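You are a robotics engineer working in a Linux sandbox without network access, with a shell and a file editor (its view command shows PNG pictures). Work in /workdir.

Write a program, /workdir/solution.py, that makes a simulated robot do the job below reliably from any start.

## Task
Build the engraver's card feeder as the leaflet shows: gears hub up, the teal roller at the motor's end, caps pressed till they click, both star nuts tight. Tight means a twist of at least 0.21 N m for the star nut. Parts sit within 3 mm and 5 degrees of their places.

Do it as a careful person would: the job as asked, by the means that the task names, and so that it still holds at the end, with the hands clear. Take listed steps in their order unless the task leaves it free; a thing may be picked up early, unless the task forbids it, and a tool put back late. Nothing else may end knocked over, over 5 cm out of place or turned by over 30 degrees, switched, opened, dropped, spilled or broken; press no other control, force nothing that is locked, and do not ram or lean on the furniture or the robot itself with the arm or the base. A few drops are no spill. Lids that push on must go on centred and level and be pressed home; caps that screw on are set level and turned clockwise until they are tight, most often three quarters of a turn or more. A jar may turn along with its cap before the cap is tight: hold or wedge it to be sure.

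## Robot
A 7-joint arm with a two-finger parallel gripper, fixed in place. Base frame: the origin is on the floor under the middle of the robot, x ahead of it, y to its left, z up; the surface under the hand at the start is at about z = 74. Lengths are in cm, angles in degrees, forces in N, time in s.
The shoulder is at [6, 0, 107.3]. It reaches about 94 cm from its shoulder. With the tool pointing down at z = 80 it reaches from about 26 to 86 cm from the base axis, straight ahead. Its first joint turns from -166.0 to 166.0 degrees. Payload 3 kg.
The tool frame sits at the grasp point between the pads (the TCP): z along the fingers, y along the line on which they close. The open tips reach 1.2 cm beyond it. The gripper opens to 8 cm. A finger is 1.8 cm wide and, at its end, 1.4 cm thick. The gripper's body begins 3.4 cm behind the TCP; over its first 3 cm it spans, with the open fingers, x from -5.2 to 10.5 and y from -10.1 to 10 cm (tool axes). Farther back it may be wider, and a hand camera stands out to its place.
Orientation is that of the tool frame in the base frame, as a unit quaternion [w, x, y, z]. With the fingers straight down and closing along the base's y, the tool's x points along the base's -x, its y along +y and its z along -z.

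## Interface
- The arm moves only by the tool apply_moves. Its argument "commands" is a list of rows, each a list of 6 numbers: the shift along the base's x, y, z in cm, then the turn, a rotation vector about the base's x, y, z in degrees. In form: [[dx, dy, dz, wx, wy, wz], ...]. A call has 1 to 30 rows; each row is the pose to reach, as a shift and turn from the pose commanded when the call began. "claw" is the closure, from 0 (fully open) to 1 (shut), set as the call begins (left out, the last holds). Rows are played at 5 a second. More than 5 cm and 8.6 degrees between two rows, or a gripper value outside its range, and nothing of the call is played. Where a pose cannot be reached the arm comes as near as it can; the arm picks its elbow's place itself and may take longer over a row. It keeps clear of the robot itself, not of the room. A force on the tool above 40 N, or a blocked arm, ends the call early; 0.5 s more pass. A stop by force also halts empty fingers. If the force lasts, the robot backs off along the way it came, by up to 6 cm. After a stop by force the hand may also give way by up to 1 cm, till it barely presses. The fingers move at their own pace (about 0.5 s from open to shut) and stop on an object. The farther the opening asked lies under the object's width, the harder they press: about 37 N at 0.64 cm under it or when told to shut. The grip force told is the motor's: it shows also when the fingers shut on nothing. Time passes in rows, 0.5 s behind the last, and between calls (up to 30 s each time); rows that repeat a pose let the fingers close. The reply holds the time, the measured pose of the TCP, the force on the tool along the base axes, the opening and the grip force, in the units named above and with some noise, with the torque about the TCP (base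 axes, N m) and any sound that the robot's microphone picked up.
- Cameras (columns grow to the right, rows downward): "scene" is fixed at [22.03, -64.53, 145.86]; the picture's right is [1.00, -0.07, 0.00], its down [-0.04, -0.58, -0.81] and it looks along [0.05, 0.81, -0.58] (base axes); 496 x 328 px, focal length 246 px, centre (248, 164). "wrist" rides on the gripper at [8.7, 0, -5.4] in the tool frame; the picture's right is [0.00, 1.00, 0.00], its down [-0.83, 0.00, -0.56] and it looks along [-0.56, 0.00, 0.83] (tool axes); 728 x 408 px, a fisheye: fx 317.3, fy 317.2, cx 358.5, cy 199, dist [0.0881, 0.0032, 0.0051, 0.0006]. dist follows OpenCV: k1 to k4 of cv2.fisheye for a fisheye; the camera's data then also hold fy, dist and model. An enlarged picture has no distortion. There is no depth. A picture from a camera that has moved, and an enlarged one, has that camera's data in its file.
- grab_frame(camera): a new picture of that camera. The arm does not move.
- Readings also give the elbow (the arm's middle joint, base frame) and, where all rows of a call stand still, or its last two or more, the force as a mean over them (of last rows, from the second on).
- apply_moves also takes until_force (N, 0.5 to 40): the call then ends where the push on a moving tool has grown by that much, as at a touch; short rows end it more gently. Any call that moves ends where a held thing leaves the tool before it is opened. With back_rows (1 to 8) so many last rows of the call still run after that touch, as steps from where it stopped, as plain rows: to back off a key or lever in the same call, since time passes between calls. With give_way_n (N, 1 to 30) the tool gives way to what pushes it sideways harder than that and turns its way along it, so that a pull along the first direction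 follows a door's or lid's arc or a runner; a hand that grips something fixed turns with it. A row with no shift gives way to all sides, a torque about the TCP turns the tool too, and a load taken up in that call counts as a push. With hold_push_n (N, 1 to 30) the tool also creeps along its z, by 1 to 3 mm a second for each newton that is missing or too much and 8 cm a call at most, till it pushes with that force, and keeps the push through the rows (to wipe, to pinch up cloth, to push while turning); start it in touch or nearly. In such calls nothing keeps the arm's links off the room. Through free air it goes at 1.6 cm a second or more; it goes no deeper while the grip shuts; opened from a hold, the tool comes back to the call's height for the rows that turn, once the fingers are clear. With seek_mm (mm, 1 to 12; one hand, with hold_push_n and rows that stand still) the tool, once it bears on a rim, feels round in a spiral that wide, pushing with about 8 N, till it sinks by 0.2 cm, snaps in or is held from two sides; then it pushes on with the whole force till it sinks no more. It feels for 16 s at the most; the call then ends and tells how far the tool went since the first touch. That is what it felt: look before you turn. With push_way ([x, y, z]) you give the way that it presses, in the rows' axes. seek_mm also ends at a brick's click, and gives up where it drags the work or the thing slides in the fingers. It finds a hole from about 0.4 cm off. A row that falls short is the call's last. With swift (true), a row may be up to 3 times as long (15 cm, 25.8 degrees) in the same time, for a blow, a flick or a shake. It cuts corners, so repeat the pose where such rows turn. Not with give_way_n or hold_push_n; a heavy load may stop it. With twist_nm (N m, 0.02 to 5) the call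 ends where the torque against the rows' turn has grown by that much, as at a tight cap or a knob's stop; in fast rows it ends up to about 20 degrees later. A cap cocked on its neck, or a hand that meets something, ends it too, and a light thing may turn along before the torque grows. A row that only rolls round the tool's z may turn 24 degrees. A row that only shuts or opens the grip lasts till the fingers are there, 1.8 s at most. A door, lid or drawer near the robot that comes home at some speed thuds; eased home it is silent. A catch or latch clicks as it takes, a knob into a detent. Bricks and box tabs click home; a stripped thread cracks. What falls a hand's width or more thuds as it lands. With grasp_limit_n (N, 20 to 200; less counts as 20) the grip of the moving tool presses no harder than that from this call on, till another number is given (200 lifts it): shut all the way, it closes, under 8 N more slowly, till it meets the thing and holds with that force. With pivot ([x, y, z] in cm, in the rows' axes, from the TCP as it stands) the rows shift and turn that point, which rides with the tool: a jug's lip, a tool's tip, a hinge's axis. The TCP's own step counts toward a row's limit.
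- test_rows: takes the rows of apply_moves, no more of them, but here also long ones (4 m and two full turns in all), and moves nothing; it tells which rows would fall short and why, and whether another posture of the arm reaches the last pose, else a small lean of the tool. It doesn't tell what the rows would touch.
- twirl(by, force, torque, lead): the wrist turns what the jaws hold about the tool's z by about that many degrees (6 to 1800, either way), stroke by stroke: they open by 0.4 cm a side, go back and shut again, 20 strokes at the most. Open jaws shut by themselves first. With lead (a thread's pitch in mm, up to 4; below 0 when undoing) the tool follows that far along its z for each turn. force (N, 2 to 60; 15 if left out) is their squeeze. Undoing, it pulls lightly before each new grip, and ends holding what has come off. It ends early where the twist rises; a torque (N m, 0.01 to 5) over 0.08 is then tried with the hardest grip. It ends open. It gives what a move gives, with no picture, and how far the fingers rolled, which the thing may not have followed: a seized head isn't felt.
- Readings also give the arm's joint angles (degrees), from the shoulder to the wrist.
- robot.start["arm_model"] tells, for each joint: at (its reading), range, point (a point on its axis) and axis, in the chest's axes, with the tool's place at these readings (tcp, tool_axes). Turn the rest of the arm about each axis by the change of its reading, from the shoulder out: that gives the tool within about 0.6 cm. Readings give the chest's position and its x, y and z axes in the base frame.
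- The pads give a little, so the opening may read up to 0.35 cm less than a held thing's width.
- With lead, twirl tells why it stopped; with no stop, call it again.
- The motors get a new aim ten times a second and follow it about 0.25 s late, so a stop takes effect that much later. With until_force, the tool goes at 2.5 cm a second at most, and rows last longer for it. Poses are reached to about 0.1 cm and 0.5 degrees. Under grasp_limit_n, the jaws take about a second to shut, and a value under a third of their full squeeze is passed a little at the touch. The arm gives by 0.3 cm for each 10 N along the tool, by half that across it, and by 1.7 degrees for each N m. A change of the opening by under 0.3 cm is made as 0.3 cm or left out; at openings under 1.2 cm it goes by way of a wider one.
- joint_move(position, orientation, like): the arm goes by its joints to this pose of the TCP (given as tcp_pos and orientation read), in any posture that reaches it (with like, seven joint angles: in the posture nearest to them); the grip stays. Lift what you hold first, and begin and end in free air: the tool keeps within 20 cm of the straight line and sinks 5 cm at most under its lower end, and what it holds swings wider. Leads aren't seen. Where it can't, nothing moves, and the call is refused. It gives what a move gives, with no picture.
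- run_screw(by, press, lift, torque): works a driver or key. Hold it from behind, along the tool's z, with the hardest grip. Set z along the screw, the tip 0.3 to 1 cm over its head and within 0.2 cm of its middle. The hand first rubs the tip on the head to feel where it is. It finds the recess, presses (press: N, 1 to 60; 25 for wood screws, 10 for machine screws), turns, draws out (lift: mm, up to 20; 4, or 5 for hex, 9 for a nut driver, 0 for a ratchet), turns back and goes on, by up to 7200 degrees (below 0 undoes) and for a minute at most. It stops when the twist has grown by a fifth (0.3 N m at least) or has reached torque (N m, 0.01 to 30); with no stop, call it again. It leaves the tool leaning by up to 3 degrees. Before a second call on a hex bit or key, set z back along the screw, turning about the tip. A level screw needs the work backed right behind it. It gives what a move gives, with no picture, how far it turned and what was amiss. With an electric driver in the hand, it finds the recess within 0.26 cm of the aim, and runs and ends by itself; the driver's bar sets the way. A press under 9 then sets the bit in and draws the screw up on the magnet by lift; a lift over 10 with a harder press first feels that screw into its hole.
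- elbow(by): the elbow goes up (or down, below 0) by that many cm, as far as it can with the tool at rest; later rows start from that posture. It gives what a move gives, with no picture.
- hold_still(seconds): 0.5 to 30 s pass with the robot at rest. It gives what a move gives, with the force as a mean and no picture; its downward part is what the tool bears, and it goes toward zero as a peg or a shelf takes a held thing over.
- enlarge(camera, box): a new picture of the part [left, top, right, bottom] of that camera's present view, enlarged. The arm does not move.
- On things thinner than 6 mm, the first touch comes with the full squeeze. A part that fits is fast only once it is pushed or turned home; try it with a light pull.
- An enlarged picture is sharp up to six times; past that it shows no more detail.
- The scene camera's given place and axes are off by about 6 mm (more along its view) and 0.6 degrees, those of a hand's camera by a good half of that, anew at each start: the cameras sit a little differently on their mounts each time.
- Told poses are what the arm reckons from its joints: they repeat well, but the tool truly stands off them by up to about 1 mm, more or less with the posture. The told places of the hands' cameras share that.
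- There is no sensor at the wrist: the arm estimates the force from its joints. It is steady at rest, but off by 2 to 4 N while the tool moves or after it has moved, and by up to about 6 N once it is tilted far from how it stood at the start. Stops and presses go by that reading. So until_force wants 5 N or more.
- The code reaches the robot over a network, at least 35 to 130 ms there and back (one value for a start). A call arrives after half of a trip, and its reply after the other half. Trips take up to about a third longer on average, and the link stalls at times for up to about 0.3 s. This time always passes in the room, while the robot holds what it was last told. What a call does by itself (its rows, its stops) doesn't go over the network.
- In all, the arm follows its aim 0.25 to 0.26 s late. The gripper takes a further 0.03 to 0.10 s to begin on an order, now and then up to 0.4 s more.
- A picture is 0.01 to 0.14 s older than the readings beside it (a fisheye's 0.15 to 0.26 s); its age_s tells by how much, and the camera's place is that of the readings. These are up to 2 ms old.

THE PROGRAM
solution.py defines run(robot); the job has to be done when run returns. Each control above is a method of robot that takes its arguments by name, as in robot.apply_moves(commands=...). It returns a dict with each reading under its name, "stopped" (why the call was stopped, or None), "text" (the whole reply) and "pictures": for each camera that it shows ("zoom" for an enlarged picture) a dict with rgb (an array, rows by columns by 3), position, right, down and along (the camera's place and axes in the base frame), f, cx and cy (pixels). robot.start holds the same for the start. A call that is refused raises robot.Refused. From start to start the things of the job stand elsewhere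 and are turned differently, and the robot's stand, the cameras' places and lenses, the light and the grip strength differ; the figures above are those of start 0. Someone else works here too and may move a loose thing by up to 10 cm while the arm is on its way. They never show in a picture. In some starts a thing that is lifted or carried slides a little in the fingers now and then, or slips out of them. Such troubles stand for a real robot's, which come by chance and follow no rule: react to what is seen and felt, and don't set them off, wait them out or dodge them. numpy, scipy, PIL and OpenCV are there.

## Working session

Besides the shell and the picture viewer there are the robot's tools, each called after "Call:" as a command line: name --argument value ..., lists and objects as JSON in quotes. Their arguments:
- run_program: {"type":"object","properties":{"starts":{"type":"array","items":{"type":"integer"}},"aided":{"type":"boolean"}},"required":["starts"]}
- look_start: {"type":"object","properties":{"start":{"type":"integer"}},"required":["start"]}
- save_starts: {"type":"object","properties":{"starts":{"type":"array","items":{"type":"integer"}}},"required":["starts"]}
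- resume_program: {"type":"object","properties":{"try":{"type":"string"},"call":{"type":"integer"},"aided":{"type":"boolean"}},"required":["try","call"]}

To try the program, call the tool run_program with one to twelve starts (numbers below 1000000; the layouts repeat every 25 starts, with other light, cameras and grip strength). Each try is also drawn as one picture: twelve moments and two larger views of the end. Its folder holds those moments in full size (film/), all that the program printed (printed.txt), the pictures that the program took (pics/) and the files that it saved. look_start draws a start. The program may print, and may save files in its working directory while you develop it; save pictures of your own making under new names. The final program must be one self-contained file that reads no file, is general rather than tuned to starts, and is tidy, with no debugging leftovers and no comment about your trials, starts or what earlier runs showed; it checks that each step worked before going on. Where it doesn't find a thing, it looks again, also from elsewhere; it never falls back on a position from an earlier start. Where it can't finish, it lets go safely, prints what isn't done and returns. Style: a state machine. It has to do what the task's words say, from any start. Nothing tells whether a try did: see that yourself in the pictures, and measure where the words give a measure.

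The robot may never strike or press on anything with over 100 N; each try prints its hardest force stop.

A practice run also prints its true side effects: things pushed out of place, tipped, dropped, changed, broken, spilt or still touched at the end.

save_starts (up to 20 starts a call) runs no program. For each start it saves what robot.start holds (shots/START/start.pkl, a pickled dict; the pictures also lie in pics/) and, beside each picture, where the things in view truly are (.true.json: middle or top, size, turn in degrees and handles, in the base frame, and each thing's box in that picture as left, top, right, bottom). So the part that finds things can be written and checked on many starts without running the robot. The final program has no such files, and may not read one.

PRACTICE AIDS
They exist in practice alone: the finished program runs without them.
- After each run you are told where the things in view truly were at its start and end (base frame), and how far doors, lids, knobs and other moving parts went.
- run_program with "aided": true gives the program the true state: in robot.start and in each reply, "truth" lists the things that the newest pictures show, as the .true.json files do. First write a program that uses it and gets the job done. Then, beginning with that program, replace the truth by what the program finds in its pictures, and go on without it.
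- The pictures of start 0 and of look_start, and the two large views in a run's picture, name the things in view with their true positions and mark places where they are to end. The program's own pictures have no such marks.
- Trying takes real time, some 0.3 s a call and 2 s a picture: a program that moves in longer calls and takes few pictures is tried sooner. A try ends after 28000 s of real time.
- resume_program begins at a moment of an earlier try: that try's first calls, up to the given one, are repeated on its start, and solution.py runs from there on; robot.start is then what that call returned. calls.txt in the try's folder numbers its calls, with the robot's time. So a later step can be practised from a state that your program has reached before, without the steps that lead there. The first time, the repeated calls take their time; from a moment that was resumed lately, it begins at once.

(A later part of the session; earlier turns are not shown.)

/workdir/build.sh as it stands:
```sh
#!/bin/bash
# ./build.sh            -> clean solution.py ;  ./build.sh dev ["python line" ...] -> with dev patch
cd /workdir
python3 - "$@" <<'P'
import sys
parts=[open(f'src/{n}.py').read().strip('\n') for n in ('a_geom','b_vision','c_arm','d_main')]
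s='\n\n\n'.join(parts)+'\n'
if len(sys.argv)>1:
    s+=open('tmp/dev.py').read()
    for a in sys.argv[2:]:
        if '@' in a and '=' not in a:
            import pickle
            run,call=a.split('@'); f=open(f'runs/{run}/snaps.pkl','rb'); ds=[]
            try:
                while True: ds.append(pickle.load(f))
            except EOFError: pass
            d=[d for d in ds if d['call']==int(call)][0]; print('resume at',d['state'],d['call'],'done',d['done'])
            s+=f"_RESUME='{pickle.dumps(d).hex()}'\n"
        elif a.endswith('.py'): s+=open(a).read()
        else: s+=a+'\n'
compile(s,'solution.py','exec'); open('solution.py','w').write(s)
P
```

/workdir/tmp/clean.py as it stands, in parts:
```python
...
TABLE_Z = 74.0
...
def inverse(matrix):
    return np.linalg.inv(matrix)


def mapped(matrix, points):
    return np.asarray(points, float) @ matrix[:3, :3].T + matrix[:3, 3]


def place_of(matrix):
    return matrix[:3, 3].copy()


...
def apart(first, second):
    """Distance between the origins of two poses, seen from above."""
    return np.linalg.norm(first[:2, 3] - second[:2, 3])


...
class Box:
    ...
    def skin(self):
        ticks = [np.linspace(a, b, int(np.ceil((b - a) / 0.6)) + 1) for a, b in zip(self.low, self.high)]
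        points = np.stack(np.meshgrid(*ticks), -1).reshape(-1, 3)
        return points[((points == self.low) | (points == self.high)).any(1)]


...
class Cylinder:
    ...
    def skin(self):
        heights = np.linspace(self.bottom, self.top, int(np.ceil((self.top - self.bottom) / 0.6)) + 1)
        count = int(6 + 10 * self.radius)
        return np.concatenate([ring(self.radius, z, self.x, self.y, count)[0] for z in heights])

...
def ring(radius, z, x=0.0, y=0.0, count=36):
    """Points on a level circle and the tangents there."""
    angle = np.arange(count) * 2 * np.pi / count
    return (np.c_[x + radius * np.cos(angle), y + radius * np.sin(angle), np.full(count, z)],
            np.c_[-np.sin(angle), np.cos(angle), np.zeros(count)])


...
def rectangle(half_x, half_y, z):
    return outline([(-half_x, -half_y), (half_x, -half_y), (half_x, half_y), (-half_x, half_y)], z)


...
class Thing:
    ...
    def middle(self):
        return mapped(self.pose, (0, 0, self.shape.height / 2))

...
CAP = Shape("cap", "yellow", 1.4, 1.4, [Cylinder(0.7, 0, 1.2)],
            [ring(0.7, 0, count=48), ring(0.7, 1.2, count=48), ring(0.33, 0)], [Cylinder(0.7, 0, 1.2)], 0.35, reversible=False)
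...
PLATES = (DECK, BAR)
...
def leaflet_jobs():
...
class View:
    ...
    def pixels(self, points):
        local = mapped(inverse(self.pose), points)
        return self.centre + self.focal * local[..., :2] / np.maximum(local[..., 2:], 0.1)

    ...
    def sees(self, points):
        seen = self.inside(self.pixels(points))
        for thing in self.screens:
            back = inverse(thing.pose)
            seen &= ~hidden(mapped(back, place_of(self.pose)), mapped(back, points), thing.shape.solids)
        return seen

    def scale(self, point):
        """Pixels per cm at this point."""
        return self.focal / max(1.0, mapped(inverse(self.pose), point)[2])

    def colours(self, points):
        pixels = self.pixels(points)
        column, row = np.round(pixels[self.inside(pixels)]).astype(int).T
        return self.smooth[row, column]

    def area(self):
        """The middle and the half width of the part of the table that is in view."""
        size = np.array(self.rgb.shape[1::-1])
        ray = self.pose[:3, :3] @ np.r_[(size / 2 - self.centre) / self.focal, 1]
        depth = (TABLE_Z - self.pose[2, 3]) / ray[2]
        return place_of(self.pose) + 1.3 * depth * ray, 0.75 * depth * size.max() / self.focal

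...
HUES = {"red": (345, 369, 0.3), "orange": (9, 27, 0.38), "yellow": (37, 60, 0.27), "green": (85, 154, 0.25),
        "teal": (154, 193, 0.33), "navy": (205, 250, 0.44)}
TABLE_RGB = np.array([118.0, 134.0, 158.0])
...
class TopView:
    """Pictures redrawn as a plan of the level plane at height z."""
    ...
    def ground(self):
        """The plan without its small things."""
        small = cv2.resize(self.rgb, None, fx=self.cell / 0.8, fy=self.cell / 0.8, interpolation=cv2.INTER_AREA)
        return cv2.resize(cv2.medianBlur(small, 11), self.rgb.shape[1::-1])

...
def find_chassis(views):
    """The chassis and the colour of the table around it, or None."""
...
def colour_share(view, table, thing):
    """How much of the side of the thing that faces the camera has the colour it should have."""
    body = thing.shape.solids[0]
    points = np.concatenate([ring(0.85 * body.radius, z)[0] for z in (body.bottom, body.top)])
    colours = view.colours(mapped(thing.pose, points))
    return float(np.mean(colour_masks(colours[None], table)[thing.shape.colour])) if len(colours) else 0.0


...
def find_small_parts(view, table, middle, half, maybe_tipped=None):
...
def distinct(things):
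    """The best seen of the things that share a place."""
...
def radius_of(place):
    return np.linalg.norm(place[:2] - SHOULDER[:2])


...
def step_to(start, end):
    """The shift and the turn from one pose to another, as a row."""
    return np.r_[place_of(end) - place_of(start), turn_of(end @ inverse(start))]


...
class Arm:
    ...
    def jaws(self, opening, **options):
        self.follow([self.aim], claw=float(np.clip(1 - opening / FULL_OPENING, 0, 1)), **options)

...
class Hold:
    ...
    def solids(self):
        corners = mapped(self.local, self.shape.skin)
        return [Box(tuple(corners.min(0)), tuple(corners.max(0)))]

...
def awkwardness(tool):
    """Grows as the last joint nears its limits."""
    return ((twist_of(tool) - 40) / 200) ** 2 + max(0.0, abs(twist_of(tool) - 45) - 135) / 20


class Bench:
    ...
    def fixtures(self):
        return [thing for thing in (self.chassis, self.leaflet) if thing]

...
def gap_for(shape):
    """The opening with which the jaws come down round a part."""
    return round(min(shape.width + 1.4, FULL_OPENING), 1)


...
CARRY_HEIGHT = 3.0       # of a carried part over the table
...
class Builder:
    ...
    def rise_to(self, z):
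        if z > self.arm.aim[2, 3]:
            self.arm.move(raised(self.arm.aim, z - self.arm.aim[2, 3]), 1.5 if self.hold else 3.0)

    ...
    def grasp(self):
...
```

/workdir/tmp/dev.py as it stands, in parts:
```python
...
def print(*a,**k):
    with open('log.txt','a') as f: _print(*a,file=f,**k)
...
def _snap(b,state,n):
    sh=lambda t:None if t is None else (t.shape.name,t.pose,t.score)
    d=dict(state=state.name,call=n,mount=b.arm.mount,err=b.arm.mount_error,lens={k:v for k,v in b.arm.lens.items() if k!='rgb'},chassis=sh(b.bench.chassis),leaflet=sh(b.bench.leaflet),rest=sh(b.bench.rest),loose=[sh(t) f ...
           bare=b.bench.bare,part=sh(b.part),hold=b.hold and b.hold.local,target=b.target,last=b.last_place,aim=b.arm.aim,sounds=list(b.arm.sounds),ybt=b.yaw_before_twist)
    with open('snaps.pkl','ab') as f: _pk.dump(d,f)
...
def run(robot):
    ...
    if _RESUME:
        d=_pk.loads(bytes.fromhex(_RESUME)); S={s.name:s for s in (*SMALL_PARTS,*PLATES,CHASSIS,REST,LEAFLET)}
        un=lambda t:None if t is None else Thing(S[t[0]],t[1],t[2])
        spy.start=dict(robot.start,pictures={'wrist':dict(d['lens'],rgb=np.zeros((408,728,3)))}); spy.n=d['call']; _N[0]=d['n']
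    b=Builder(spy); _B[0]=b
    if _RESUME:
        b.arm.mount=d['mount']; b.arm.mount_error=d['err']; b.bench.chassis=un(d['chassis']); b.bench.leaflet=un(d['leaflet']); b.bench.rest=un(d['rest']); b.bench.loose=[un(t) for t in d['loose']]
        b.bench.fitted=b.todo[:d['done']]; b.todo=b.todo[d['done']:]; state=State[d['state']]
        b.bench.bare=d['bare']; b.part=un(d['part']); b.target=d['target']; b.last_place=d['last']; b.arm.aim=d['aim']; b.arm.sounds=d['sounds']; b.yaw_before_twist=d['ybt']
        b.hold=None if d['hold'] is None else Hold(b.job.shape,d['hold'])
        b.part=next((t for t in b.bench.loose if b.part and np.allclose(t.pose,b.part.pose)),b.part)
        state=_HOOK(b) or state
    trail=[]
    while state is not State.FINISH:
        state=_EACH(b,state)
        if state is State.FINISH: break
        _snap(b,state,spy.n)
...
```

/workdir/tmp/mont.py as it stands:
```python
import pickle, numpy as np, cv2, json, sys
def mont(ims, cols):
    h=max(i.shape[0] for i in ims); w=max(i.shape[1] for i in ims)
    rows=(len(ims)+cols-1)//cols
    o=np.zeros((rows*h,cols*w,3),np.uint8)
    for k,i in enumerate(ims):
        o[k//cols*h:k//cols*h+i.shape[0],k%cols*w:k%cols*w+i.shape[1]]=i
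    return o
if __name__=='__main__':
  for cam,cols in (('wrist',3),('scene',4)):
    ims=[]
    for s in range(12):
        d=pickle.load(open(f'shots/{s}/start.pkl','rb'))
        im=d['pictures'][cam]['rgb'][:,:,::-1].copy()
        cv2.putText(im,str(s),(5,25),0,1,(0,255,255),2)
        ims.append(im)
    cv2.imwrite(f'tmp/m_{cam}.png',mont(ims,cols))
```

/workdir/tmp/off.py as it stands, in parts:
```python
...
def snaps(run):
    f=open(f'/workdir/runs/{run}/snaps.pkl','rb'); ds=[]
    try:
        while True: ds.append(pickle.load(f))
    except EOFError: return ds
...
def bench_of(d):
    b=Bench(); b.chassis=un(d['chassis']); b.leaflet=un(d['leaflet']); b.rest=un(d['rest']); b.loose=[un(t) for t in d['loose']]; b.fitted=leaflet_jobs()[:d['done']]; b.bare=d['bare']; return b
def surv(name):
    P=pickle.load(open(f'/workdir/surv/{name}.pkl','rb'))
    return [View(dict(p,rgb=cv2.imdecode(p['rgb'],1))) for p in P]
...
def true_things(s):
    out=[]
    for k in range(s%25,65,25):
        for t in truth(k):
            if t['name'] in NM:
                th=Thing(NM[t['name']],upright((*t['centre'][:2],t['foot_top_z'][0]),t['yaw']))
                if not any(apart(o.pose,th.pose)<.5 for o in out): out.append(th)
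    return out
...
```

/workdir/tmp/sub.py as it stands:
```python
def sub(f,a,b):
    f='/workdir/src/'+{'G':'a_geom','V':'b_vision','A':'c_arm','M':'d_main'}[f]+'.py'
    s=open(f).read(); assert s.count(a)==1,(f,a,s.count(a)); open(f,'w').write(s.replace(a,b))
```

```bash
cd /workdir && cat src/d_main.py; cat tmp/off.py; cat tmp/sum.sh
```

```text
# ---------------------------------------------------------------- the job

CARRY_HEIGHT = 3.0       # of a carried part over the table
SURVEY_Z = 118.0
SWEEPS = ((38, 0), (50, 12), (38, -12))     # radius of the hand's arc, and shift of its stops along it
WORK_AREA = np.array([35.0, 15.0]), 72.0     # middle and half width
NUT_LEAD = 1.25          # mm
PATIENCE = 12            # visits to one state for one part


class State(Enum):
    SURVEY = auto()      # find the chassis and the leaflet
    CALIBRATE = auto()   # find the camera's error on its mount, then the loose parts
    CHOOSE = auto()      # pick the part for the next step of the leaflet
    SEARCH = auto()      # look for a part that is not where it was
    LOCATE = auto()      # look at the part from close by
    GRASP = auto()
    CARRY = auto()
    SET_DOWN = auto()    # put the part back on the table, upright, to take it anew
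    ALIGN = auto()       # measure the chassis and the held part from over the pin
    THREAD = auto()      # lower the part onto its pin
    SCREW = auto()       # run a star nut down its thread
    RELEASE = auto()
    CHECK = auto()       # see how the part sits
    PRESS = auto()       # click a cap home, or push down a part that sticks
    TIGHTEN = auto()     # give a star nut its last twist
    FINISH = auto()


class Builder:
    def __init__(self, robot):
        self.arm, self.bench = Arm(robot), Bench()
        self.todo = leaflet_jobs()
        self.views = []                          # of the last sweep over the table
        self.part = None                         # the part in work, as it was last seen
        self.hold = self.target = None           # its pose in the hand, and where that is to take it
        self.last_place = None                   # where a missing part was last known to be
        self.yaw_before_twist = None
        self.visits = Counter()                  # to each state, since the last part was fitted

    @property
    def job(self):
        return self.todo[0]

    def run(self):
        state = State.SURVEY
        while state is not State.FINISH:
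            state = self.step(state)
        self.finish()

    def step(self, state):
        self.visits[state] += 1
        if self.visits[state] > PATIENCE:
            print(f"Giving up: the step '{state.name.lower()}' keeps failing.")
            return State.FINISH
        try:
            return getattr(self, state.name.lower())()
        except self.arm.robot.Refused:
            return state

    # ---- moving and looking

    def travel(self, target, opening=None):
        """Takes the tool to the target, over whatever is in the way. Tells whether it got there."""
        arm = self.arm
        solids = fingers(round(max(opening or 0, arm.opening), 1)).solids + HAND_BODY + (self.hold.solids() if self.hold else [])
        options = {} if opening is None else {"claw": 1 - opening / FULL_OPENING}
        for _ in range(2):
            corners = self.bench.route(arm.aim, drawn_in(target), solids, low=self.hold is not None)
            if arm.follow(in_steps(corners, 2.2 if self.hold else 4.5), **options):
                return True
            if self.hold and arm.opening < self.hold.shape.width - 0.6:
                break
            self.rise_to(arm.tool[2, 3] + 2)
        return False

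    def rise_to(self, z):
        if z > self.arm.aim[2, 3]:
            self.arm.move(raised(self.arm.aim, z - self.arm.aim[2, 3]), 1.5 if self.hold else 3.0)

    def rise_over_chassis(self):
        self.rise_to(TABLE_Z + POST_TOP + 1.7 + TIP)

    def sweep(self, number):
        """Takes a wide picture of the table and one of its far side from each of six places."""
        radius, offset = SWEEPS[number % len(SWEEPS)]
        azimuths = np.arange(-45, 106, 30) + offset
        if azimuth_of(place_of(self.arm.tool)) > azimuths.mean():
            azimuths = azimuths[::-1]
        self.rise_to(SURVEY_Z - 10)
        self.views = []
        for azimuth in azimuths:
            self.travel(hand(polar(radius, azimuth, SURVEY_Z), azimuth), FULL_OPENING)
            self.views.append(self.arm.look([polar(r, azimuth, TABLE_Z) for r in (radius - 6, 93)]))
            self.views.append(self.arm.look([polar(r, azimuth + aside, TABLE_Z) for r in (48, 92) for aside in (-16, 16)]))

    def take_stock(self, views, middle, half, maybe_tipped=None):
        """Puts what these views show in place of what was thought to lie there, and gives what they show."""
        bench = self.bench
        found = []
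        for view in views:
            view.screens += bench.fixtures() + bench.on_chassis()
            area = (middle, half) if len(views) == 1 else view.area()
            found += find_small_parts(view, bench.table, *area, maybe_tipped)
        wanted = [job.shape for job in self.todo]
        plates = [find_plate(views, bench.table, shape, middle, half + 10) for shape in PLATES if shape in wanted]
        found = distinct(found) + [thing for thing in plates if thing]

        def outdated(thing):
            if thing.shape in PLATES:
                return any(other.shape is thing.shape for other in found)
            in_area = np.abs(thing.pose[:2, 3] - middle[:2]).max() < half - 3
            in_view = in_area and any(view.sees(thing.skin()).mean() > 0.9 for view in views)
            return in_view or any(apart(thing.pose, other.pose) < 1.5 for other in found)

        bench.loose = [thing for thing in bench.loose if not outdated(thing)] + found
        return found

    def still_holding(self):
        if self.arm.opening > self.job.shape.width - 0.6:
            return True
        self.hold, self.last_place = None, place_of(self.arm.tool)
        return False

    def measure_chassis(self, screens=()):
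        """Updates the chassis' pose from where the hand is. Tells whether it was seen well."""
        bench = self.bench
        view = self.arm.look(bench.chassis.skin(), bench.on_chassis() + list(screens))
        level = upright((*bench.chassis.pose[:2, 3], TABLE_Z), yaw_of(bench.chassis.pose))
        spread = (1, 1, 0.05, 0.1, 0.1, 3)
        fit = view.fit(CHASSIS, level, spread, 0.15)
        if fit.score < 0.6:
            fit = fit_flat(view, CHASSIS, level, spread)
        if fit.score >= 0.6:
            bench.chassis.pose = fit.pose
        return fit.score >= 0.6

    def find_chassis_again(self):
        bench, arm = self.bench, self.arm
        middle = place_of(bench.chassis.pose)
        self.travel(arm.aimed(middle, 36, azimuth_of(middle), 15))
        view = arm.look(middle + ring(24, 0)[0], [bench.leaflet])
        found = find_chassis([view])
        if found:
            bench.chassis = found[0]

    # ---- finding the way about

    def survey(self):
        bench, attempt = self.bench, self.visits[State.SURVEY]
        self.sweep(attempt - 1)
        found = find_chassis(self.views[::2])
        if found is None:
            return State.SURVEY
        bench.chassis, bench.table = found
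        spot = spot_leaflet(self.views[::2], bench.table, place_of(bench.chassis.pose))
        azimuth = azimuth_of(place_of(spot.pose))
        self.travel(hand(polar(42, azimuth, SURVEY_Z), azimuth, -15))
        view = self.arm.look(mapped(spot.pose, [(x, y, 0) for x in (-4, 30) for y in (-26, 26)]), [bench.chassis])
        bench.leaflet = fit_leaflet(view, spot.pose)
        return State.CALIBRATE if bench.leaflet.score > 0.8 - 0.1 * attempt else State.SURVEY

    def calibrate(self):
        bench, arm = self.bench, self.arm
        views, fits = [], []
        for twist, pitch in ((-60, 10), (0, 28), (70, 10), (150, 20)):
            middle = mapped(bench.chassis.pose, (0, 0, 2.5))
            self.travel(arm.aimed(middle, 30, azimuth_of(middle) + twist, pitch))
            view = arm.look(bench.chassis.skin())
            fit = fit_flat(view, CHASSIS, bench.chassis.pose, (1, 1, 0.5, 0.5, 0.5, 5))
            if fit.score > 0.7:
                views.append(view)
                fits.append(fit)
        if len(fits) < 3:
            return State.SURVEY
        arm.mount_error, bench.chassis.pose = solve_mount_error(views, fits)
        for view in self.views:
            view.pose = view.told @ arm.mount_error
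        self.take_stock(self.views, *WORK_AREA)
        bench.bare = bare_spots(self.views, bench.table)
        plates = [thing for shape in PLATES for thing in bench.loose if thing.shape is shape]
        if len(plates) == 2:
            side = np.sign(mapped(inverse(plates[0].pose), place_of(plates[1].pose))[1])
            bench.rest = Thing(REST, upright((*plates[0].pose[:2, 3], TABLE_Z), yaw_of(plates[0].pose) + 90 - 90 * side))
        return State.CHOOSE

    # ---- fetching a part

    def choose(self):
        if not self.todo:
            return State.FINISH
        parts = [thing for thing in self.bench.loose if thing.shape is self.job.shape]
        parts.sort(key=lambda thing: (thing.tipped(), apart(thing.pose, self.bench.chassis.pose)))
        self.part = next((thing for thing in parts if self.bench.grasps(thing)), None)
        return State.LOCATE if self.part else State.SEARCH

    def search(self):
        arm, shape = self.arm, self.job.shape
        if self.last_place is None:
            self.sweep(self.visits[State.SEARCH])
            self.take_stock(self.views, *WORK_AREA, shape)
        else:
            middle, self.last_place = np.r_[self.last_place[:2], TABLE_Z], None
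            self.rise_over_chassis()
            self.travel(arm.aimed(middle, 34, azimuth_of(middle), 10), FULL_OPENING)
            self.take_stock([arm.look(middle + ring(22, 0)[0])], middle, 22, shape)
        return State.CHOOSE

    def locate(self):
        bench, shape, middle = self.bench, self.job.shape, self.part.middle()
        grasp = bench.best_grasp(self.job, self.part)
        if grasp is None:
            return State.CHOOSE
        height, half = (17, 13) if shape in PLATES else (8, 6)
        self.travel(raised(grasp, height), FULL_OPENING)
        found = self.take_stock([self.arm.look(middle + ring(half, 0)[0])], middle, half + 3, shape)
        bench.loose = [thing for thing in bench.loose if thing is not self.part]
        found = [thing for thing in found if thing.shape is shape]
        if not found:
            self.last_place = middle
            return State.SEARCH
        self.part = min(found, key=lambda thing: apart(thing.pose, self.part.pose))
        return State.GRASP if np.linalg.norm(self.part.middle() - middle) < 3 else State.LOCATE

    def grasp(self):
        bench, arm, shape = self.bench, self.arm, self.job.shape
        grasp = bench.best_grasp(self.job, self.part)
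        if grasp is None:
            return State.CHOOSE
        if self.travel(raised(grasp, CARRY_HEIGHT), gap_for(shape)) and arm.move(grasp, 0.8, until_force=12):
            arm.jaws(0)
            if -0.4 < arm.opening - shape.width < 0.25:
                self.hold = hold_in(arm.tool, self.part)
                bench.loose.remove(self.part)
                self.rise_to(arm.aim[2, 3] + CARRY_HEIGHT)
                return State.CARRY
            arm.jaws(gap_for(shape))
        self.rise_to(grasp[2, 3] + CARRY_HEIGHT)
        return State.LOCATE

    def hover(self):
        """The tool pose that holds the part over its pin and over all the others."""
        z = self.bench.chassis.pose[2, 3] + max(self.job.pin_top + 1.8, POST_TOP + 0.8)
        return self.hold.tool_for(raised(self.target, z - self.target[2, 3]))

    def carry(self):
        if not self.still_holding():
            return State.SEARCH
        self.target = self.bench.placing(self.job, self.hold)
        if self.target is None:
            return State.SET_DOWN
        tool = self.hover()
        if self.job.shape in PLATES:
            tool = raised(tool @ pose((0, 7, 0)), 3)
        self.travel(tool)
        return State.ALIGN if self.still_holding() else State.SEARCH

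    def set_down(self):
        bench, arm, hold = self.bench, self.arm, self.hold
        tool = bench.parking(hold, place_of(arm.tool))
        if tool is None:
            return State.FINISH
        arrived = self.travel(raised(tool, CARRY_HEIGHT))
        if not self.still_holding():
            return State.SEARCH
        if not arrived:
            return State.SET_DOWN
        arm.move(tool, 0.4, until_force=6)
        arm.jaws(gap_for(hold.shape))
        middle = Thing(hold.shape, arm.tool @ hold.local).middle()
        self.hold, self.last_place = None, middle
        self.rise_to(arm.aim[2, 3] + CARRY_HEIGHT + 1)
        return State.SEARCH

    # ---- fitting it

    def align(self):
        bench, arm, job = self.bench, self.arm, self.job
        held = Thing(job.shape, arm.tool @ self.hold.local)
        chassis_seen = self.measure_chassis([held])
        held = fit_held(arm.look(held.skin()), job.shape, arm.tool @ self.hold.local)
        if not self.still_holding():
            return State.SEARCH
        if held.score < 0.55:
            return State.CARRY if self.visits[State.ALIGN] % 2 else State.SET_DOWN
        self.hold.local = inverse(arm.tool) @ held.pose
        if not chassis_seen:
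            self.find_chassis_again()
            return State.CARRY
        self.target = bench.placing(job, self.hold, heading_of(arm.tool))
        if self.target is None:
            return State.SET_DOWN
        turned = np.linalg.norm(step_to(arm.tool, self.hover())[3:]) > 20
        return State.CARRY if turned and self.visits[State.ALIGN] < 4 else State.THREAD

    def thread(self):
        arm, job = self.arm, self.job
        end = self.hold.tool_for(self.target)
        at_tip = raised(end, self.bench.chassis.pose[2, 3] + job.pin_top - self.target[2, 3])
        entered = False
        if self.travel(self.hover()) and arm.move(raised(at_tip, 0.4), 1.5, until_force=12):
            entered = arm.lower(raised(at_tip, -0.45), 0.15)
        if not self.still_holding():
            return State.SEARCH
        if not entered:
            self.rise_to(self.hover()[2, 3])
            return State.CARRY
        arm.sounds.clear()
        if job.shape in (CAP, STAR_NUT):
            arm.move(raised(end, 0.1), 0.15, until_force=8)
        else:
            arm.lower(raised(end, 0.1), 0.4)
        self.part = Thing(job.shape, arm.tool @ self.hold.local)
        self.yaw_before_twist = None
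        return State.SCREW if job.shape is STAR_NUT else State.RELEASE

    def screw(self):
        bench, arm = self.bench, self.arm
        if self.hold is None:
            grasp = bench.over(mapped(self.part.pose, (0, 0, STAR_NUT.grip_z)), gap_for(STAR_NUT), heading_of(arm.tool))
            self.travel(raised(grasp, 2), gap_for(STAR_NUT))
            arm.move(grasp, 0.4, until_force=10)
        self.hold = self.yaw_before_twist = None
        turns = max(0.0, self.part.pose[2, 3] - bench.seat(self.job)[2, 3]) * 10 / NUT_LEAD + 1
        arm.screw_down(360 * turns, NUT_LEAD)
        self.rise_over_chassis()
        arm.unwind()
        return State.CHECK

    def release(self):
        self.arm.jaws(self.job.shape.width + RELEASE_GAP)
        self.hold = None
        self.rise_over_chassis()
        return State.CHECK

    def look_at_seat(self):
        """The part as it sits on its pin, or None if it is not seen there from any of three sides."""
        bench, arm, job = self.bench, self.arm, self.job
        for attempt in range(3):
            if attempt:
                point = np.r_[bench.seat(job)[:2, 3], TABLE_Z + POST_TOP + 4]
                self.travel(bench.over(point, FULL_OPENING, heading_of(arm.tool) + 100), FULL_OPENING)
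                self.measure_chassis()
            seat = bench.seat(job)
            view = arm.look(np.r_[Thing(job.shape, seat).skin(), mapped(seat, ring(3, 1)[0])], bench.on_chassis() + [bench.chassis])
            fit = fit_on_pin(view, job.shape, seat, job.pin_top - job.z)
            if fit.score > 0.55:
                return fit
        return None

    def check(self):
        bench, arm, job = self.bench, self.arm, self.job
        arm.jaws(FULL_OPENING)
        self.part = self.look_at_seat()
        if self.part is None:
            self.last_place = place_of(bench.seat(job))
            return State.SEARCH
        proud = self.part.pose[2, 3] - bench.seat(job)[2, 3] > 0.22
        if job.shape is STAR_NUT:
            if self.yaw_before_twist is None:
                return State.SCREW if proud else State.TIGHTEN
            followed = wrapped(self.yaw_before_twist - yaw_of(self.part.pose) - 20, 60) + 20
            if followed > 5:
                return State.SCREW if followed > 32 else State.TIGHTEN
        elif proud or job.shape is CAP and "snap" not in arm.sounds and self.visits[State.PRESS] < 3:
            return State.PRESS
        bench.fitted.append(self.todo.pop(0))
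        self.visits.clear()
        return State.CHOOSE

    def touch_top(self, opening, offset=0.0):
        """Brings the finger tips down on the part in work."""
        arm = self.arm
        tool = self.bench.over(mapped(self.part.pose, (offset, 0, self.part.shape.height)), opening, heading_of(arm.tool))
        arm.jaws(opening)
        self.travel(raised(tool, 1.5))
        arm.move(raised(tool, 0.3), 0.6, until_force=8)
        return tool

    def press(self):
        shape = self.job.shape
        if shape is CAP:
            tool = self.touch_top(0.0)
            self.arm.move(raised(tool, -1.8), 0.1, until_force=28 if self.visits[State.PRESS] == 1 else 33)
        else:
            tool = self.touch_top(0.0, 2.8 * (-1) ** self.visits[State.PRESS]) if shape in PLATES else self.touch_top(1.1)
            self.arm.lower(raised(tool, self.bench.seat(self.job)[2, 3] - self.part.pose[2, 3]), 0.2)
        self.rise_over_chassis()
        return State.CHECK

    def tighten(self):
        """Turns the tips on the nut's top under 30 N. They slide at about 0.3 N m, more than a weak grip holds."""
        arm = self.arm
        tool = self.touch_top(1.6)
        arm.move(raised(tool, -0.8), 0.15, until_force=8)
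        arm.follow([arm.aim] * 8, hold_push_n=30)
        arm.follow(in_steps([arm.aim, arm.aim @ pose(turn=(0, 0, 40))], 1, 2.0), hold_push_n=30)
        if arm.reply["contact_force"][2] > 22:
            self.yaw_before_twist = yaw_of(self.part.pose)
        arm.move(raised(arm.aim, 2.5), 0.8)
        self.rise_over_chassis()
        return State.CHECK

    def finish(self):
        if self.hold and self.still_holding():
            self.set_down()
        if self.hold:
            self.arm.jaws(FULL_OPENING)
        self.rise_to(TABLE_Z + 20)
        print("Not done: " + ", ".join(map(str, self.todo)) + "." if self.todo else "The card feeder is built.")


def run(robot):
    Builder(robot).run()
import sys,json,glob,pickle,time; sys.path.insert(0,'/workdir'); sys.path.insert(0,'/workdir/tmp')
open('/workdir/tmp/clean.py','w').write('\n\n\n'.join(open(f).read().strip('\n') for f in sorted(glob.glob('/workdir/src/?_*.py')))+'\n')
from clean import *
import clean as S
from mont import mont
def pics(run):
    out=[]
    for f in sorted(glob.glob(f'/workdir/runs/{run}/pics/*zoom*.png')):
        out.append(f)
    return out
def pic(run,n):
    f=pics(run)[n-1]; d=json.load(open(f[:-4]+'.json')); d['rgb']=cv2.imread(f)[:,:,::-1].copy(); return d
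def snap(run,i=0):
    return pickle.load(open(sorted(glob.glob(f'/workdir/runs/{run}/snap_*.pkl'))[i],'rb'))
def snaps(run):
    f=open(f'/workdir/runs/{run}/snaps.pkl','rb'); ds=[]
    try:
        while True: ds.append(pickle.load(f))
    except EOFError: return ds
SH={s.name:s for s in (*SMALL_PARTS,*PLATES,CHASSIS,REST,LEAFLET)}
def un(t): return None if t is None else Thing(SH[t[0]],t[1],t[2])
def bench_of(d):
    b=Bench(); b.chassis=un(d['chassis']); b.leaflet=un(d['leaflet']); b.rest=un(d['rest']); b.loose=[un(t) for t in d['loose']]; b.fitted=leaflet_jobs()[:d['done']]; b.bare=d['bare']; return b
def surv(name):
    P=pickle.load(open(f'/workdir/surv/{name}.pkl','rb'))
    return [View(dict(p,rgb=cv2.imdecode(p['rgb'],1))) for p in P]
def truth(s):
    out=[]
    for f in glob.glob(f'/workdir/shots/{s if s<65 else s%25}/pics/*.true.json'):
        for t in json.load(open(f))['things']:
            if not any(o['name']==t['name'] and np.allclose(o['centre'],t['centre'],atol=.3) for o in out): out.append(t)
    return out
NM={'drive gear':DRIVE_GEAR,'pinch roller':RED_ROLLER,'bearing bar':BAR,'shaft cap':CAP,'drive roller':DRIVE_ROLLER,'idler gear':IDLER_GEAR,'feeder chassis':CHASSIS,'spacer sleeve':SLEEVE,'cleaning roller':TEAL_ROLLER,'feeder deck':DECK,'star nut':STAR_NUT}
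def true_things(s):
    out=[]
    for k in range(s%25,65,25):
        for t in truth(k):
            if t['name'] in NM:
                th=Thing(NM[t['name']],upright((*t['centre'][:2],t['foot_top_z'][0]),t['yaw']))
                if not any(apart(o.pose,th.pose)<.5 for o in out): out.append(th)
    return out
def start_view(s):
    p=pickle.load(open(f'/workdir/shots/{s}/start.pkl','rb'))['pictures']['wrist']
    K=np.array([[p['f'],0,p['cx']],[0,p['fy'],p['cy']],[0,0,1.]]); N=np.array([[340,0,320],[0,340,205],[0,0,1.]])
    im=cv2.fisheye.undistortImage(np.ascontiguousarray(p['rgb']),K,np.array(p['dist']),Knew=N,new_size=(640,300))
    return View(dict(p,rgb=im,f=340.,cx=320.,cy=205.))
#!/bin/bash
for d in $(ls -dv /workdir/runs/$1_start*); do echo "== $(basename $d)"; grep -h '^##' $d/log.txt | sed -E 's/(CHO SEARCH@[0-9]+ ){3,}/CHO SEARCH... /g' | cut -c4-260; done
```

```bash
cd /workdir && tmp/sum.sh 026; ls surv; cat tmp/stat.py; df -h /workdir | tail -1; du -sh runs; free -m
```

```text
== 026_start31
survey missing {} extra {'cap': 1} leaflet 0.73 low [('cap', 0.73)]
END done 0 calls 40 real 133 grip 0.1 SUR CAL
== 026_start34
survey missing {} extra {'cap': 1} leaflet 0.8 low [('cap', 0.75)]
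END done 0 calls 40 real 152 grip 0.2 SUR CAL
== 026_start39
survey missing {} extra {'cap': 2} leaflet 0.89 low [('cap', 0.81), ('cap', 0.74)]
END done 0 calls 40 real 125 grip 0.2 SUR CAL
== 026_start42
survey missing {} extra {} leaflet 0.83 low []
END done 0 calls 40 real 144 grip 0.1 SUR CAL
== 026_start46
survey missing {} extra {'cap': 2} leaflet 0.89 low [('cap', 0.81), ('cap', 0.76)]
END done 0 calls 40 real 150 grip 0.2 SUR CAL
== 026_start47
survey missing {} extra {'cap': 3, 'spacer sleeve': 1} leaflet 0.92 low [('drive gear', 0.84), ('drive gear', 0.82), ('cap', 0.8), ('spacer sleeve', 0.8), ('cap', 0.76), ('cap', 0.74)]
END done 0 calls 40 real 152 grip 0.2 SUR CAL
== 026_start48
survey missing {} extra {'cap': 1} leaflet 0.88 low [('cap', 0.76)]
END done 0 calls 40 real 146 grip 0.2 SUR CAL
== 026_start49
survey missing {} extra {'cap': 1} leaflet 0.78 low [('cap', 0.74)]
END done 0 calls 39 real 130 grip 0.1 SUR CAL
== 026_start52
survey missing {} extra {'cap': 1} leaflet 0.8 low [('cap', 0.73)]
END done 0 calls 39 real 136 grip 0.1 SUR CAL
== 026_start57
survey missing {} extra {'cap': 2} leaflet 0.82 low [('cap', 0.76), ('cap', 0.73)]
END done 0 calls 40 real 136 grip 0.2 SUR CAL
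10_0.pkl
10_1.pkl
10_2.pkl
12_0.pkl
19_0.pkl
19_1.pkl
1_0.pkl
1_1.pkl
1_2.pkl
22_0.pkl
2_0.pkl
4_0.pkl
5_0.pkl
6_0.pkl
6_1.pkl
6_2.pkl
7_0.pkl
8_0.pkl
9_0.pkl
n31_0.pkl
n34_0.pkl
n39_0.pkl
n42_0.pkl
n46_0.pkl
n47_0.pkl
n48_0.pkl
n49_0.pkl
n52_0.pkl
n57_0.pkl
import sys,re,glob,collections
d=collections.defaultdict(list)
for f in sum((glob.glob(f'runs/{a}*/log.txt') for a in sys.argv[1:]),[]):
    for l in open(f):
        m=re.match(r'\s+v(\d+) (fit|held|pin|flat|leaflet) ([a-z ]+) (\d\.\d\d)',l)
        if m: d[m[2],m[3]].append((float(m[4]),f.split('/')[1].split('start')[1]+':'+m[1]))
for k,v in sorted(d.items()):
    v.sort(); print(k,len(v),'med',v[len(v)//2][0],'low',' '.join(f'{a}@{b}' for a,b in v[:3]))
/dev/vda        252G  3.0G   79G   4% /
1.3G	runs
               total        used        free      shared  buff/cache   available
Mem:            3984         335        3218          13         658        3648
Swap:              0           0           0
```

```bash
cd /workdir && cat > tmp/t3.py <<'E'
from off import *
ims=[]
for s in (31,34,39,46,47,48,52,57):
    views=surv(f'n{s}_0')[:12]; d=snaps(f'026_start{s}')[-1]; b=bench_of(d)
    ch,table=find_chassis(views[::2])
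    T=true_things(s)
    for v in views:
        v.pose=v.told@d['err']; v.screens=b.fixtures()
    for t in b.loose:
        if t.shape is not CAP: continue
        ok=any(o.shape is CAP and apart(o.pose,t.pose)<1.5 for o in T)
        v=max(views,key=lambda v:v.sees(t.skin()).mean()*v.scale(t.middle()))
        body=t.shape.solids[0]
        pts=np.concatenate([ring(0.6*body.radius,z)[0] for z in (0.2,body.top)])
        c=v.colours(mapped(t.pose,pts))
        g=(c+2)/(table+2); h,sa,_=cv2.split(cv2.cvtColor((g*TABLE_RGB).astype(np.float32)[None],cv2.COLOR_RGB2HSV))
        print(s,ok,round(t.score,2),'hue',np.percentile(h,[20,50,80]).round(),'sat',np.percentile(sa,[20,50,80]).round(2),'rest',mapped(inverse(b.rest.pose),place_of(t.pose)).round(1))
        if not ok:
            x,y=v.pixels(t.middle()).astype(int); im=cv2.copyMakeBorder(v.rgb,60,60,60,60,0)[y:y+120,x:x+120]; ims.append(cv2.resize(im[:,:,::-1],(200,200)))
while len(ims)%7: ims.append(np.zeros((200,200,3),np.uint8))
cv2.imwrite('/workdir/tmp/a.png',np.vstack([np.hstack(ims[i:i+7]) for i in range(0,len(ims),7)]))
E
cd tmp && python3 t3.py
```

```text
31 False 1.0 hue [46. 52. 56.] sat [0.71 0.74 0.77] rest [57.1 -5.8 -0. ]
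31 False 1.0 hue [47. 54. 57.] sat [0.75 0.78 0.81] rest [42.6  1.5 -0. ]
31 True 1.0 hue [47. 54. 56.] sat [0.74 0.78 0.81] rest [32.3  4.3 -0. ]
31 False 0.73 hue [34. 34. 35.] sat [0.41 0.47 0.49] rest [ 6.2 -3.5  0. ]
34 False 1.0 hue [47. 48. 48.] sat [0.74 0.78 0.81] rest [57.3  1.9 -0. ]
34 False 1.0 hue [48. 48. 48.] sat [0.74 0.79 0.81] rest [57.9 15.9 -0. ]
34 False 1.0 hue [47. 48. 48.] sat [0.74 0.77 0.81] rest [53.3  1.7 -0. ]
34 False 0.75 hue [34. 34. 34.] sat [0.39 0.45 0.46] rest [ 6.2 -3.4  0. ]
39 False 1.0 hue [46. 47. 47.] sat [0.77 0.8  0.83] rest [49.9  4.9 -0. ]
39 False 1.0 hue [47. 47. 48.] sat [0.78 0.81 0.85] rest [62.8 15.5 -0. ]
39 False 1.0 hue [47. 47. 47.] sat [0.78 0.82 0.84] rest [55.3 18.1 -0. ]
39 False 0.81 hue [34. 34. 35.] sat [0.43 0.45 0.46] rest [-6.3 -3.4  0. ]
39 False 0.74 hue [34. 34. 35.] sat [0.43 0.48 0.5 ] rest [ 6.2 -3.4  0. ]
46 False 1.0 hue [47. 47. 48.] sat [0.75 0.78 0.8 ] rest [ 53.  -11.9  -0. ]
46 False 1.0 hue [46. 47. 48.] sat [0.75 0.78 0.79] rest [53.6 -6.4 -0. ]
46 False 1.0 hue [47. 47. 48.] sat [0.73 0.77 0.79] rest [48.6 -2.1 -0. ]
46 False 0.81 hue [34. 34. 35.] sat [0.39 0.4  0.41] rest [-6.2 -3.5  0. ]
46 False 0.76 hue [34. 35. 35.] sat [0.38 0.45 0.46] rest [ 6.2 -3.5  0. ]
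47 True 1.0 hue [48. 54. 56.] sat [0.52 0.57 0.73] rest [50.7  5.1 -0. ]
47 False 1.0 hue [48. 51. 53.] sat [0.53 0.64 0.76] rest [53.4 16.6 -0. ]
47 False 1.0 hue [48. 49. 50.] sat [0.57 0.68 0.78] rest [51.7 22.3 -0. ]
47 False 0.8 hue [33. 34. 35.] sat [0.36 0.37 0.44] rest [-6.3 -3.4  0. ]
47 False 0.76 hue [34. 35. 35.] sat [0.41 0.44 0.45] rest [ 6.1 -3.4  0. ]
47 False 0.74 hue [32. 33. 34.] sat [0.4  0.42 0.46] rest [-6.4  6.1 -0. ]
48 False 1.0 hue [50. 51. 51.] sat [0.71 0.74 0.77] rest [55.4  5.8 -0. ]
48 False 1.0 hue [50. 51. 51.] sat [0.72 0.74 0.76] rest [42.3  8.4 -0. ]
48 False 1.0 hue [50. 51. 51.] sat [0.72 0.75 0.78] rest [47.4 14.4 -0. ]
48 False 0.76 hue [36. 38. 38.] sat [0.33 0.37 0.38] rest [-6.3 -3.4  0. ]
52 False 1.0 hue [49. 51. 52.] sat [0.64 0.69 0.82] rest [54.9  9.5 -0. ]
52 False 1.0 hue [48. 49. 51.] sat [0.67 0.77 0.83] rest [52.3 16.9 -0. ]
52 False 1.0 hue [49. 51. 52.] sat [0.66 0.71 0.82] rest [38.6  4.5 -0. ]
52 False 0.73 hue [34. 34. 35.] sat [0.47 0.49 0.5 ] rest [ 6.2 -3.4  0. ]
57 False 1.0 hue [47. 47. 48.] sat [0.77 0.8  0.83] rest [54.4 -3.4 -0. ]
57 False 1.0 hue [46. 47. 48.] sat [0.74 0.79 0.82] rest [53.7 18.  -0. ]
57 False 1.0 hue [47. 48. 49.] sat [0.75 0.78 0.81] rest [47.8 12.2 -0. ]
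57 False 0.76 hue [33. 34. 34.] sat [0.39 0.48 0.49] rest [ 6.1 -3.5 -0. ]
57 False 0.73 hue [ 32.  33. 225.] sat [0.33 0.54 0.57] rest [-2.3 -2.9 -0. ]
```

View /workdir/tmp/a.png

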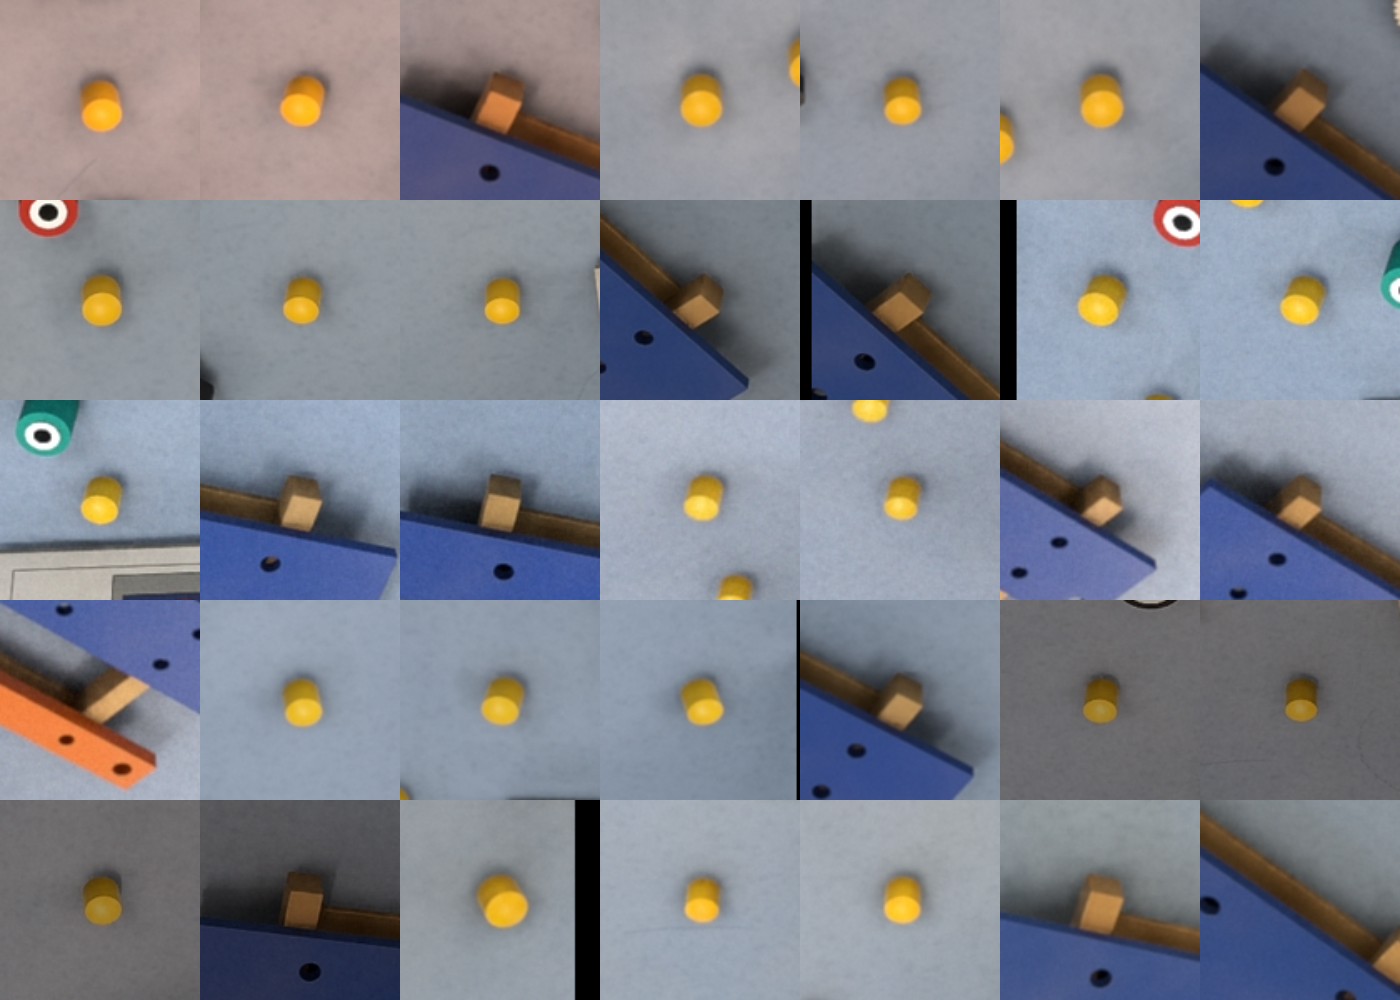

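```bash
cd /workdir && cat > tmp/t3.py <<'E'
from off import *
import collections
S.HUES['yellow']=(41,62,0.35)
R=collections.defaultdict(list)
for s in (31,34,39,42,46,47,48,49,52,57):
    views=surv(f'n{s}_0')[:12]; d=snaps(f'026_start{s}')[-1]; b=bench_of(d)
    v0=max(views[::2],key=lambda v:v.sees(b.chassis.skin()).mean()-abs(v.pixels(b.chassis.middle())[0]-364)/1e4)
    table=np.median(v0.colours(mapped(b.chassis.pose,np.concatenate([p for p,_ in rectangle(16,11,0)]))),0)
    for v in views:
        v.pose=v.told@d['err']; v.screens=b.fixtures()
        plan=TopView([v],*v.area(),0.4,TABLE_Z+1.2)
        for t in b.loose:
            if t.shape in PLATES or v.sees(t.skin()).mean()<.9: continue
            c,r=np.round((place_of(t.pose)[:2]-plan.origin)/plan.cell).astype(int)
            if not(0<=r<len(plan.rgb) and 0<=c<len(plan.rgb)): continue
            g=plan.ground[r,c].astype(float)
            R[t.shape.name,t.score>.815].append((colour_share(v,g,t),colour_share(v,table*g[1]/table[1],t),s))
for k,v in sorted(R.items()):
    v=np.array(v); print(k,len(v),'local',np.percentile(v[:,0],[0,5,20,50,100]).round(2),'table',np.percentile(v[:,1],[0,5,20,50,100]).round(2),v[v[:,1]<.5,2])
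E
cd tmp && python3 t3.py
```

```text
('cap', False) 38 local [0.   0.01 0.29 0.93 1.  ] table [0. 0. 0. 0. 0.] [31. 31. 31. 34. 34. 34. 39. 39. 39. 39. 39. 39. 39. 46. 46. 46. 46. 46.
 47. 47. 47. 47. 47. 47. 48. 48. 49. 49. 52. 52. 52. 57. 57. 57. 57. 57.
 57. 57.]
('cap', True) 85 local [0.67 0.74 0.82 0.97 1.  ] table [0.67 0.72 0.82 0.97 1.  ] []
('drive gear', True) 75 local [0.04 0.59 0.85 0.92 1.  ] table [0.24 0.74 0.84 0.9  1.  ] [31.]
('drive roller', True) 87 local [0.57 0.62 0.72 0.82 0.89] table [0.57 0.62 0.72 0.82 0.89] []
('idler gear', True) 58 local [0.86 0.9  0.97 1.   1.  ] table [0.86 0.88 0.96 1.   1.  ] []
('red roller', True) 61 local [0.57 0.72 0.86 0.92 1.  ] table [0.57 0.71 0.86 0.9  1.  ] []
('spacer sleeve', True) 57 local [0.96 1.   1.   1.   1.  ] table [0.96 1.   1.   1.   1.  ] []
('star nut', True) 51 local [0.86 0.88 0.89 0.92 1.  ] table [0.86 0.88 0.89 0.92 1.  ] []
('teal roller', True) 32 local [0.67 0.75 0.89 0.92 1.  ] table [0.68 0.73 0.89 0.92 1.  ] []
```

```bash
cd /workdir/tmp && cp -r ../src src_v3 && cat > e.py <<'E'
from sub import sub
sub('V','"yellow": (37, 60, 0.27)','"yellow": (41, 62, 0.33)')
sub('V','''    masks = plan.masks(plan.ground)
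''','''    light = plan.ground[..., 1:2] * (table / table[1]).astype(np.float32)
    masks = dict(plan.masks(light), any=plan.masks(plan.ground)["any"])
''')
sub('V','colour_share(view, plan.ground[row, column], thing)','colour_share(view, light[row, column], thing)')
sub('M','0.8 - 0.1 * attempt','0.75 - 0.1 * attempt')
sub('A','''        self.bare = []           # places where a part can be set down
''','''        self.bare = []           # places where a part can be set down
        self.misses = []         # tool poses in which a grasp has failed
''')
sub('A','''                    options += [(cost + awkwardness(tool) - 2 * room, tool)] if room else []
            if len(options) > 12:
''','''                    cost += 4 * sum(alike(tool, miss) for miss in self.misses)
                    options += [(cost + awkwardness(tool) - 2 * room, tool)] if room else []
            if len(options) > 12 * (1 + len(self.misses)):
''')
sub('A','''def stepped(start, step):''','''def alike(first, second):
    step = step_to(first, second)
    return np.linalg.norm(step[:3]) < 1 and np.linalg.norm(step[3:]) < 25


def stepped(start, step):''')
sub('M','''            arm.jaws(gap_for(shape))
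        self.rise_to(grasp[2, 3] + CARRY_HEIGHT)
''','''            arm.jaws(gap_for(shape))
        bench.misses.append(grasp)
        self.rise_to(grasp[2, 3] + CARRY_HEIGHT)
''')
sub('M','''        self.visits.clear()
''','''        bench.misses.clear()
        self.visits.clear()
''')
E
python3 e.py && cat > t4.py <<'E'
from off import *
for s in (31,39,46,47,52,57):
    t0=time.time()
    views=surv(f'n{s}_0')[:12]; d=snaps(f'026_start{s}')[-1]; b=bench_of(d)
    v0=max(views[::2],key=lambda v:v.sees(b.chassis.skin()).mean()-abs(v.pixels(b.chassis.middle())[0]-364)/1e4)
    table=np.median(v0.colours(mapped(b.chassis.pose,np.concatenate([p for p,_ in rectangle(16,11,0)]))),0)
    f=[]
    for v in views:
        v.pose=v.told@d['err']; v.screens=b.fixtures(); f+=find_small_parts(v,table,*v.area())
    f=distinct(f); have,want=Counter(t.shape.name for t in f),Counter(j.shape.name for j in leaflet_jobs() if j.shape not in PLATES)
    print(s,dict(want-have),dict(have-want),[(t.shape.name,round(t.score,2),round(radius_of(t.middle()))) for t in f if t.score<.85],round(time.time()-t0))
E
python3 t4.py; grep -n "table" dev.py | head
```

```text
31 {} {} [] 13
39 {} {} [] 14
46 {} {} [] 14
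47 {} {'spacer sleeve': 1} [('drive gear', 0.84, 71), ('spacer sleeve', 0.8, 98)] 14
52 {} {} [] 14
57 {} {} [] 15
```

```bash
cd /workdir && sed -i "s/bare=b.bench.bare,part/table=b.bench.table,bare=b.bench.bare,part/; s/b.bench.bare=d\['bare'\];/b.bench.table=d['table']; b.bench.bare=d['bare'];/" tmp/dev.py && ./build.sh dev && grep -c "table=b.bench" solution.py
```

```text
1
```

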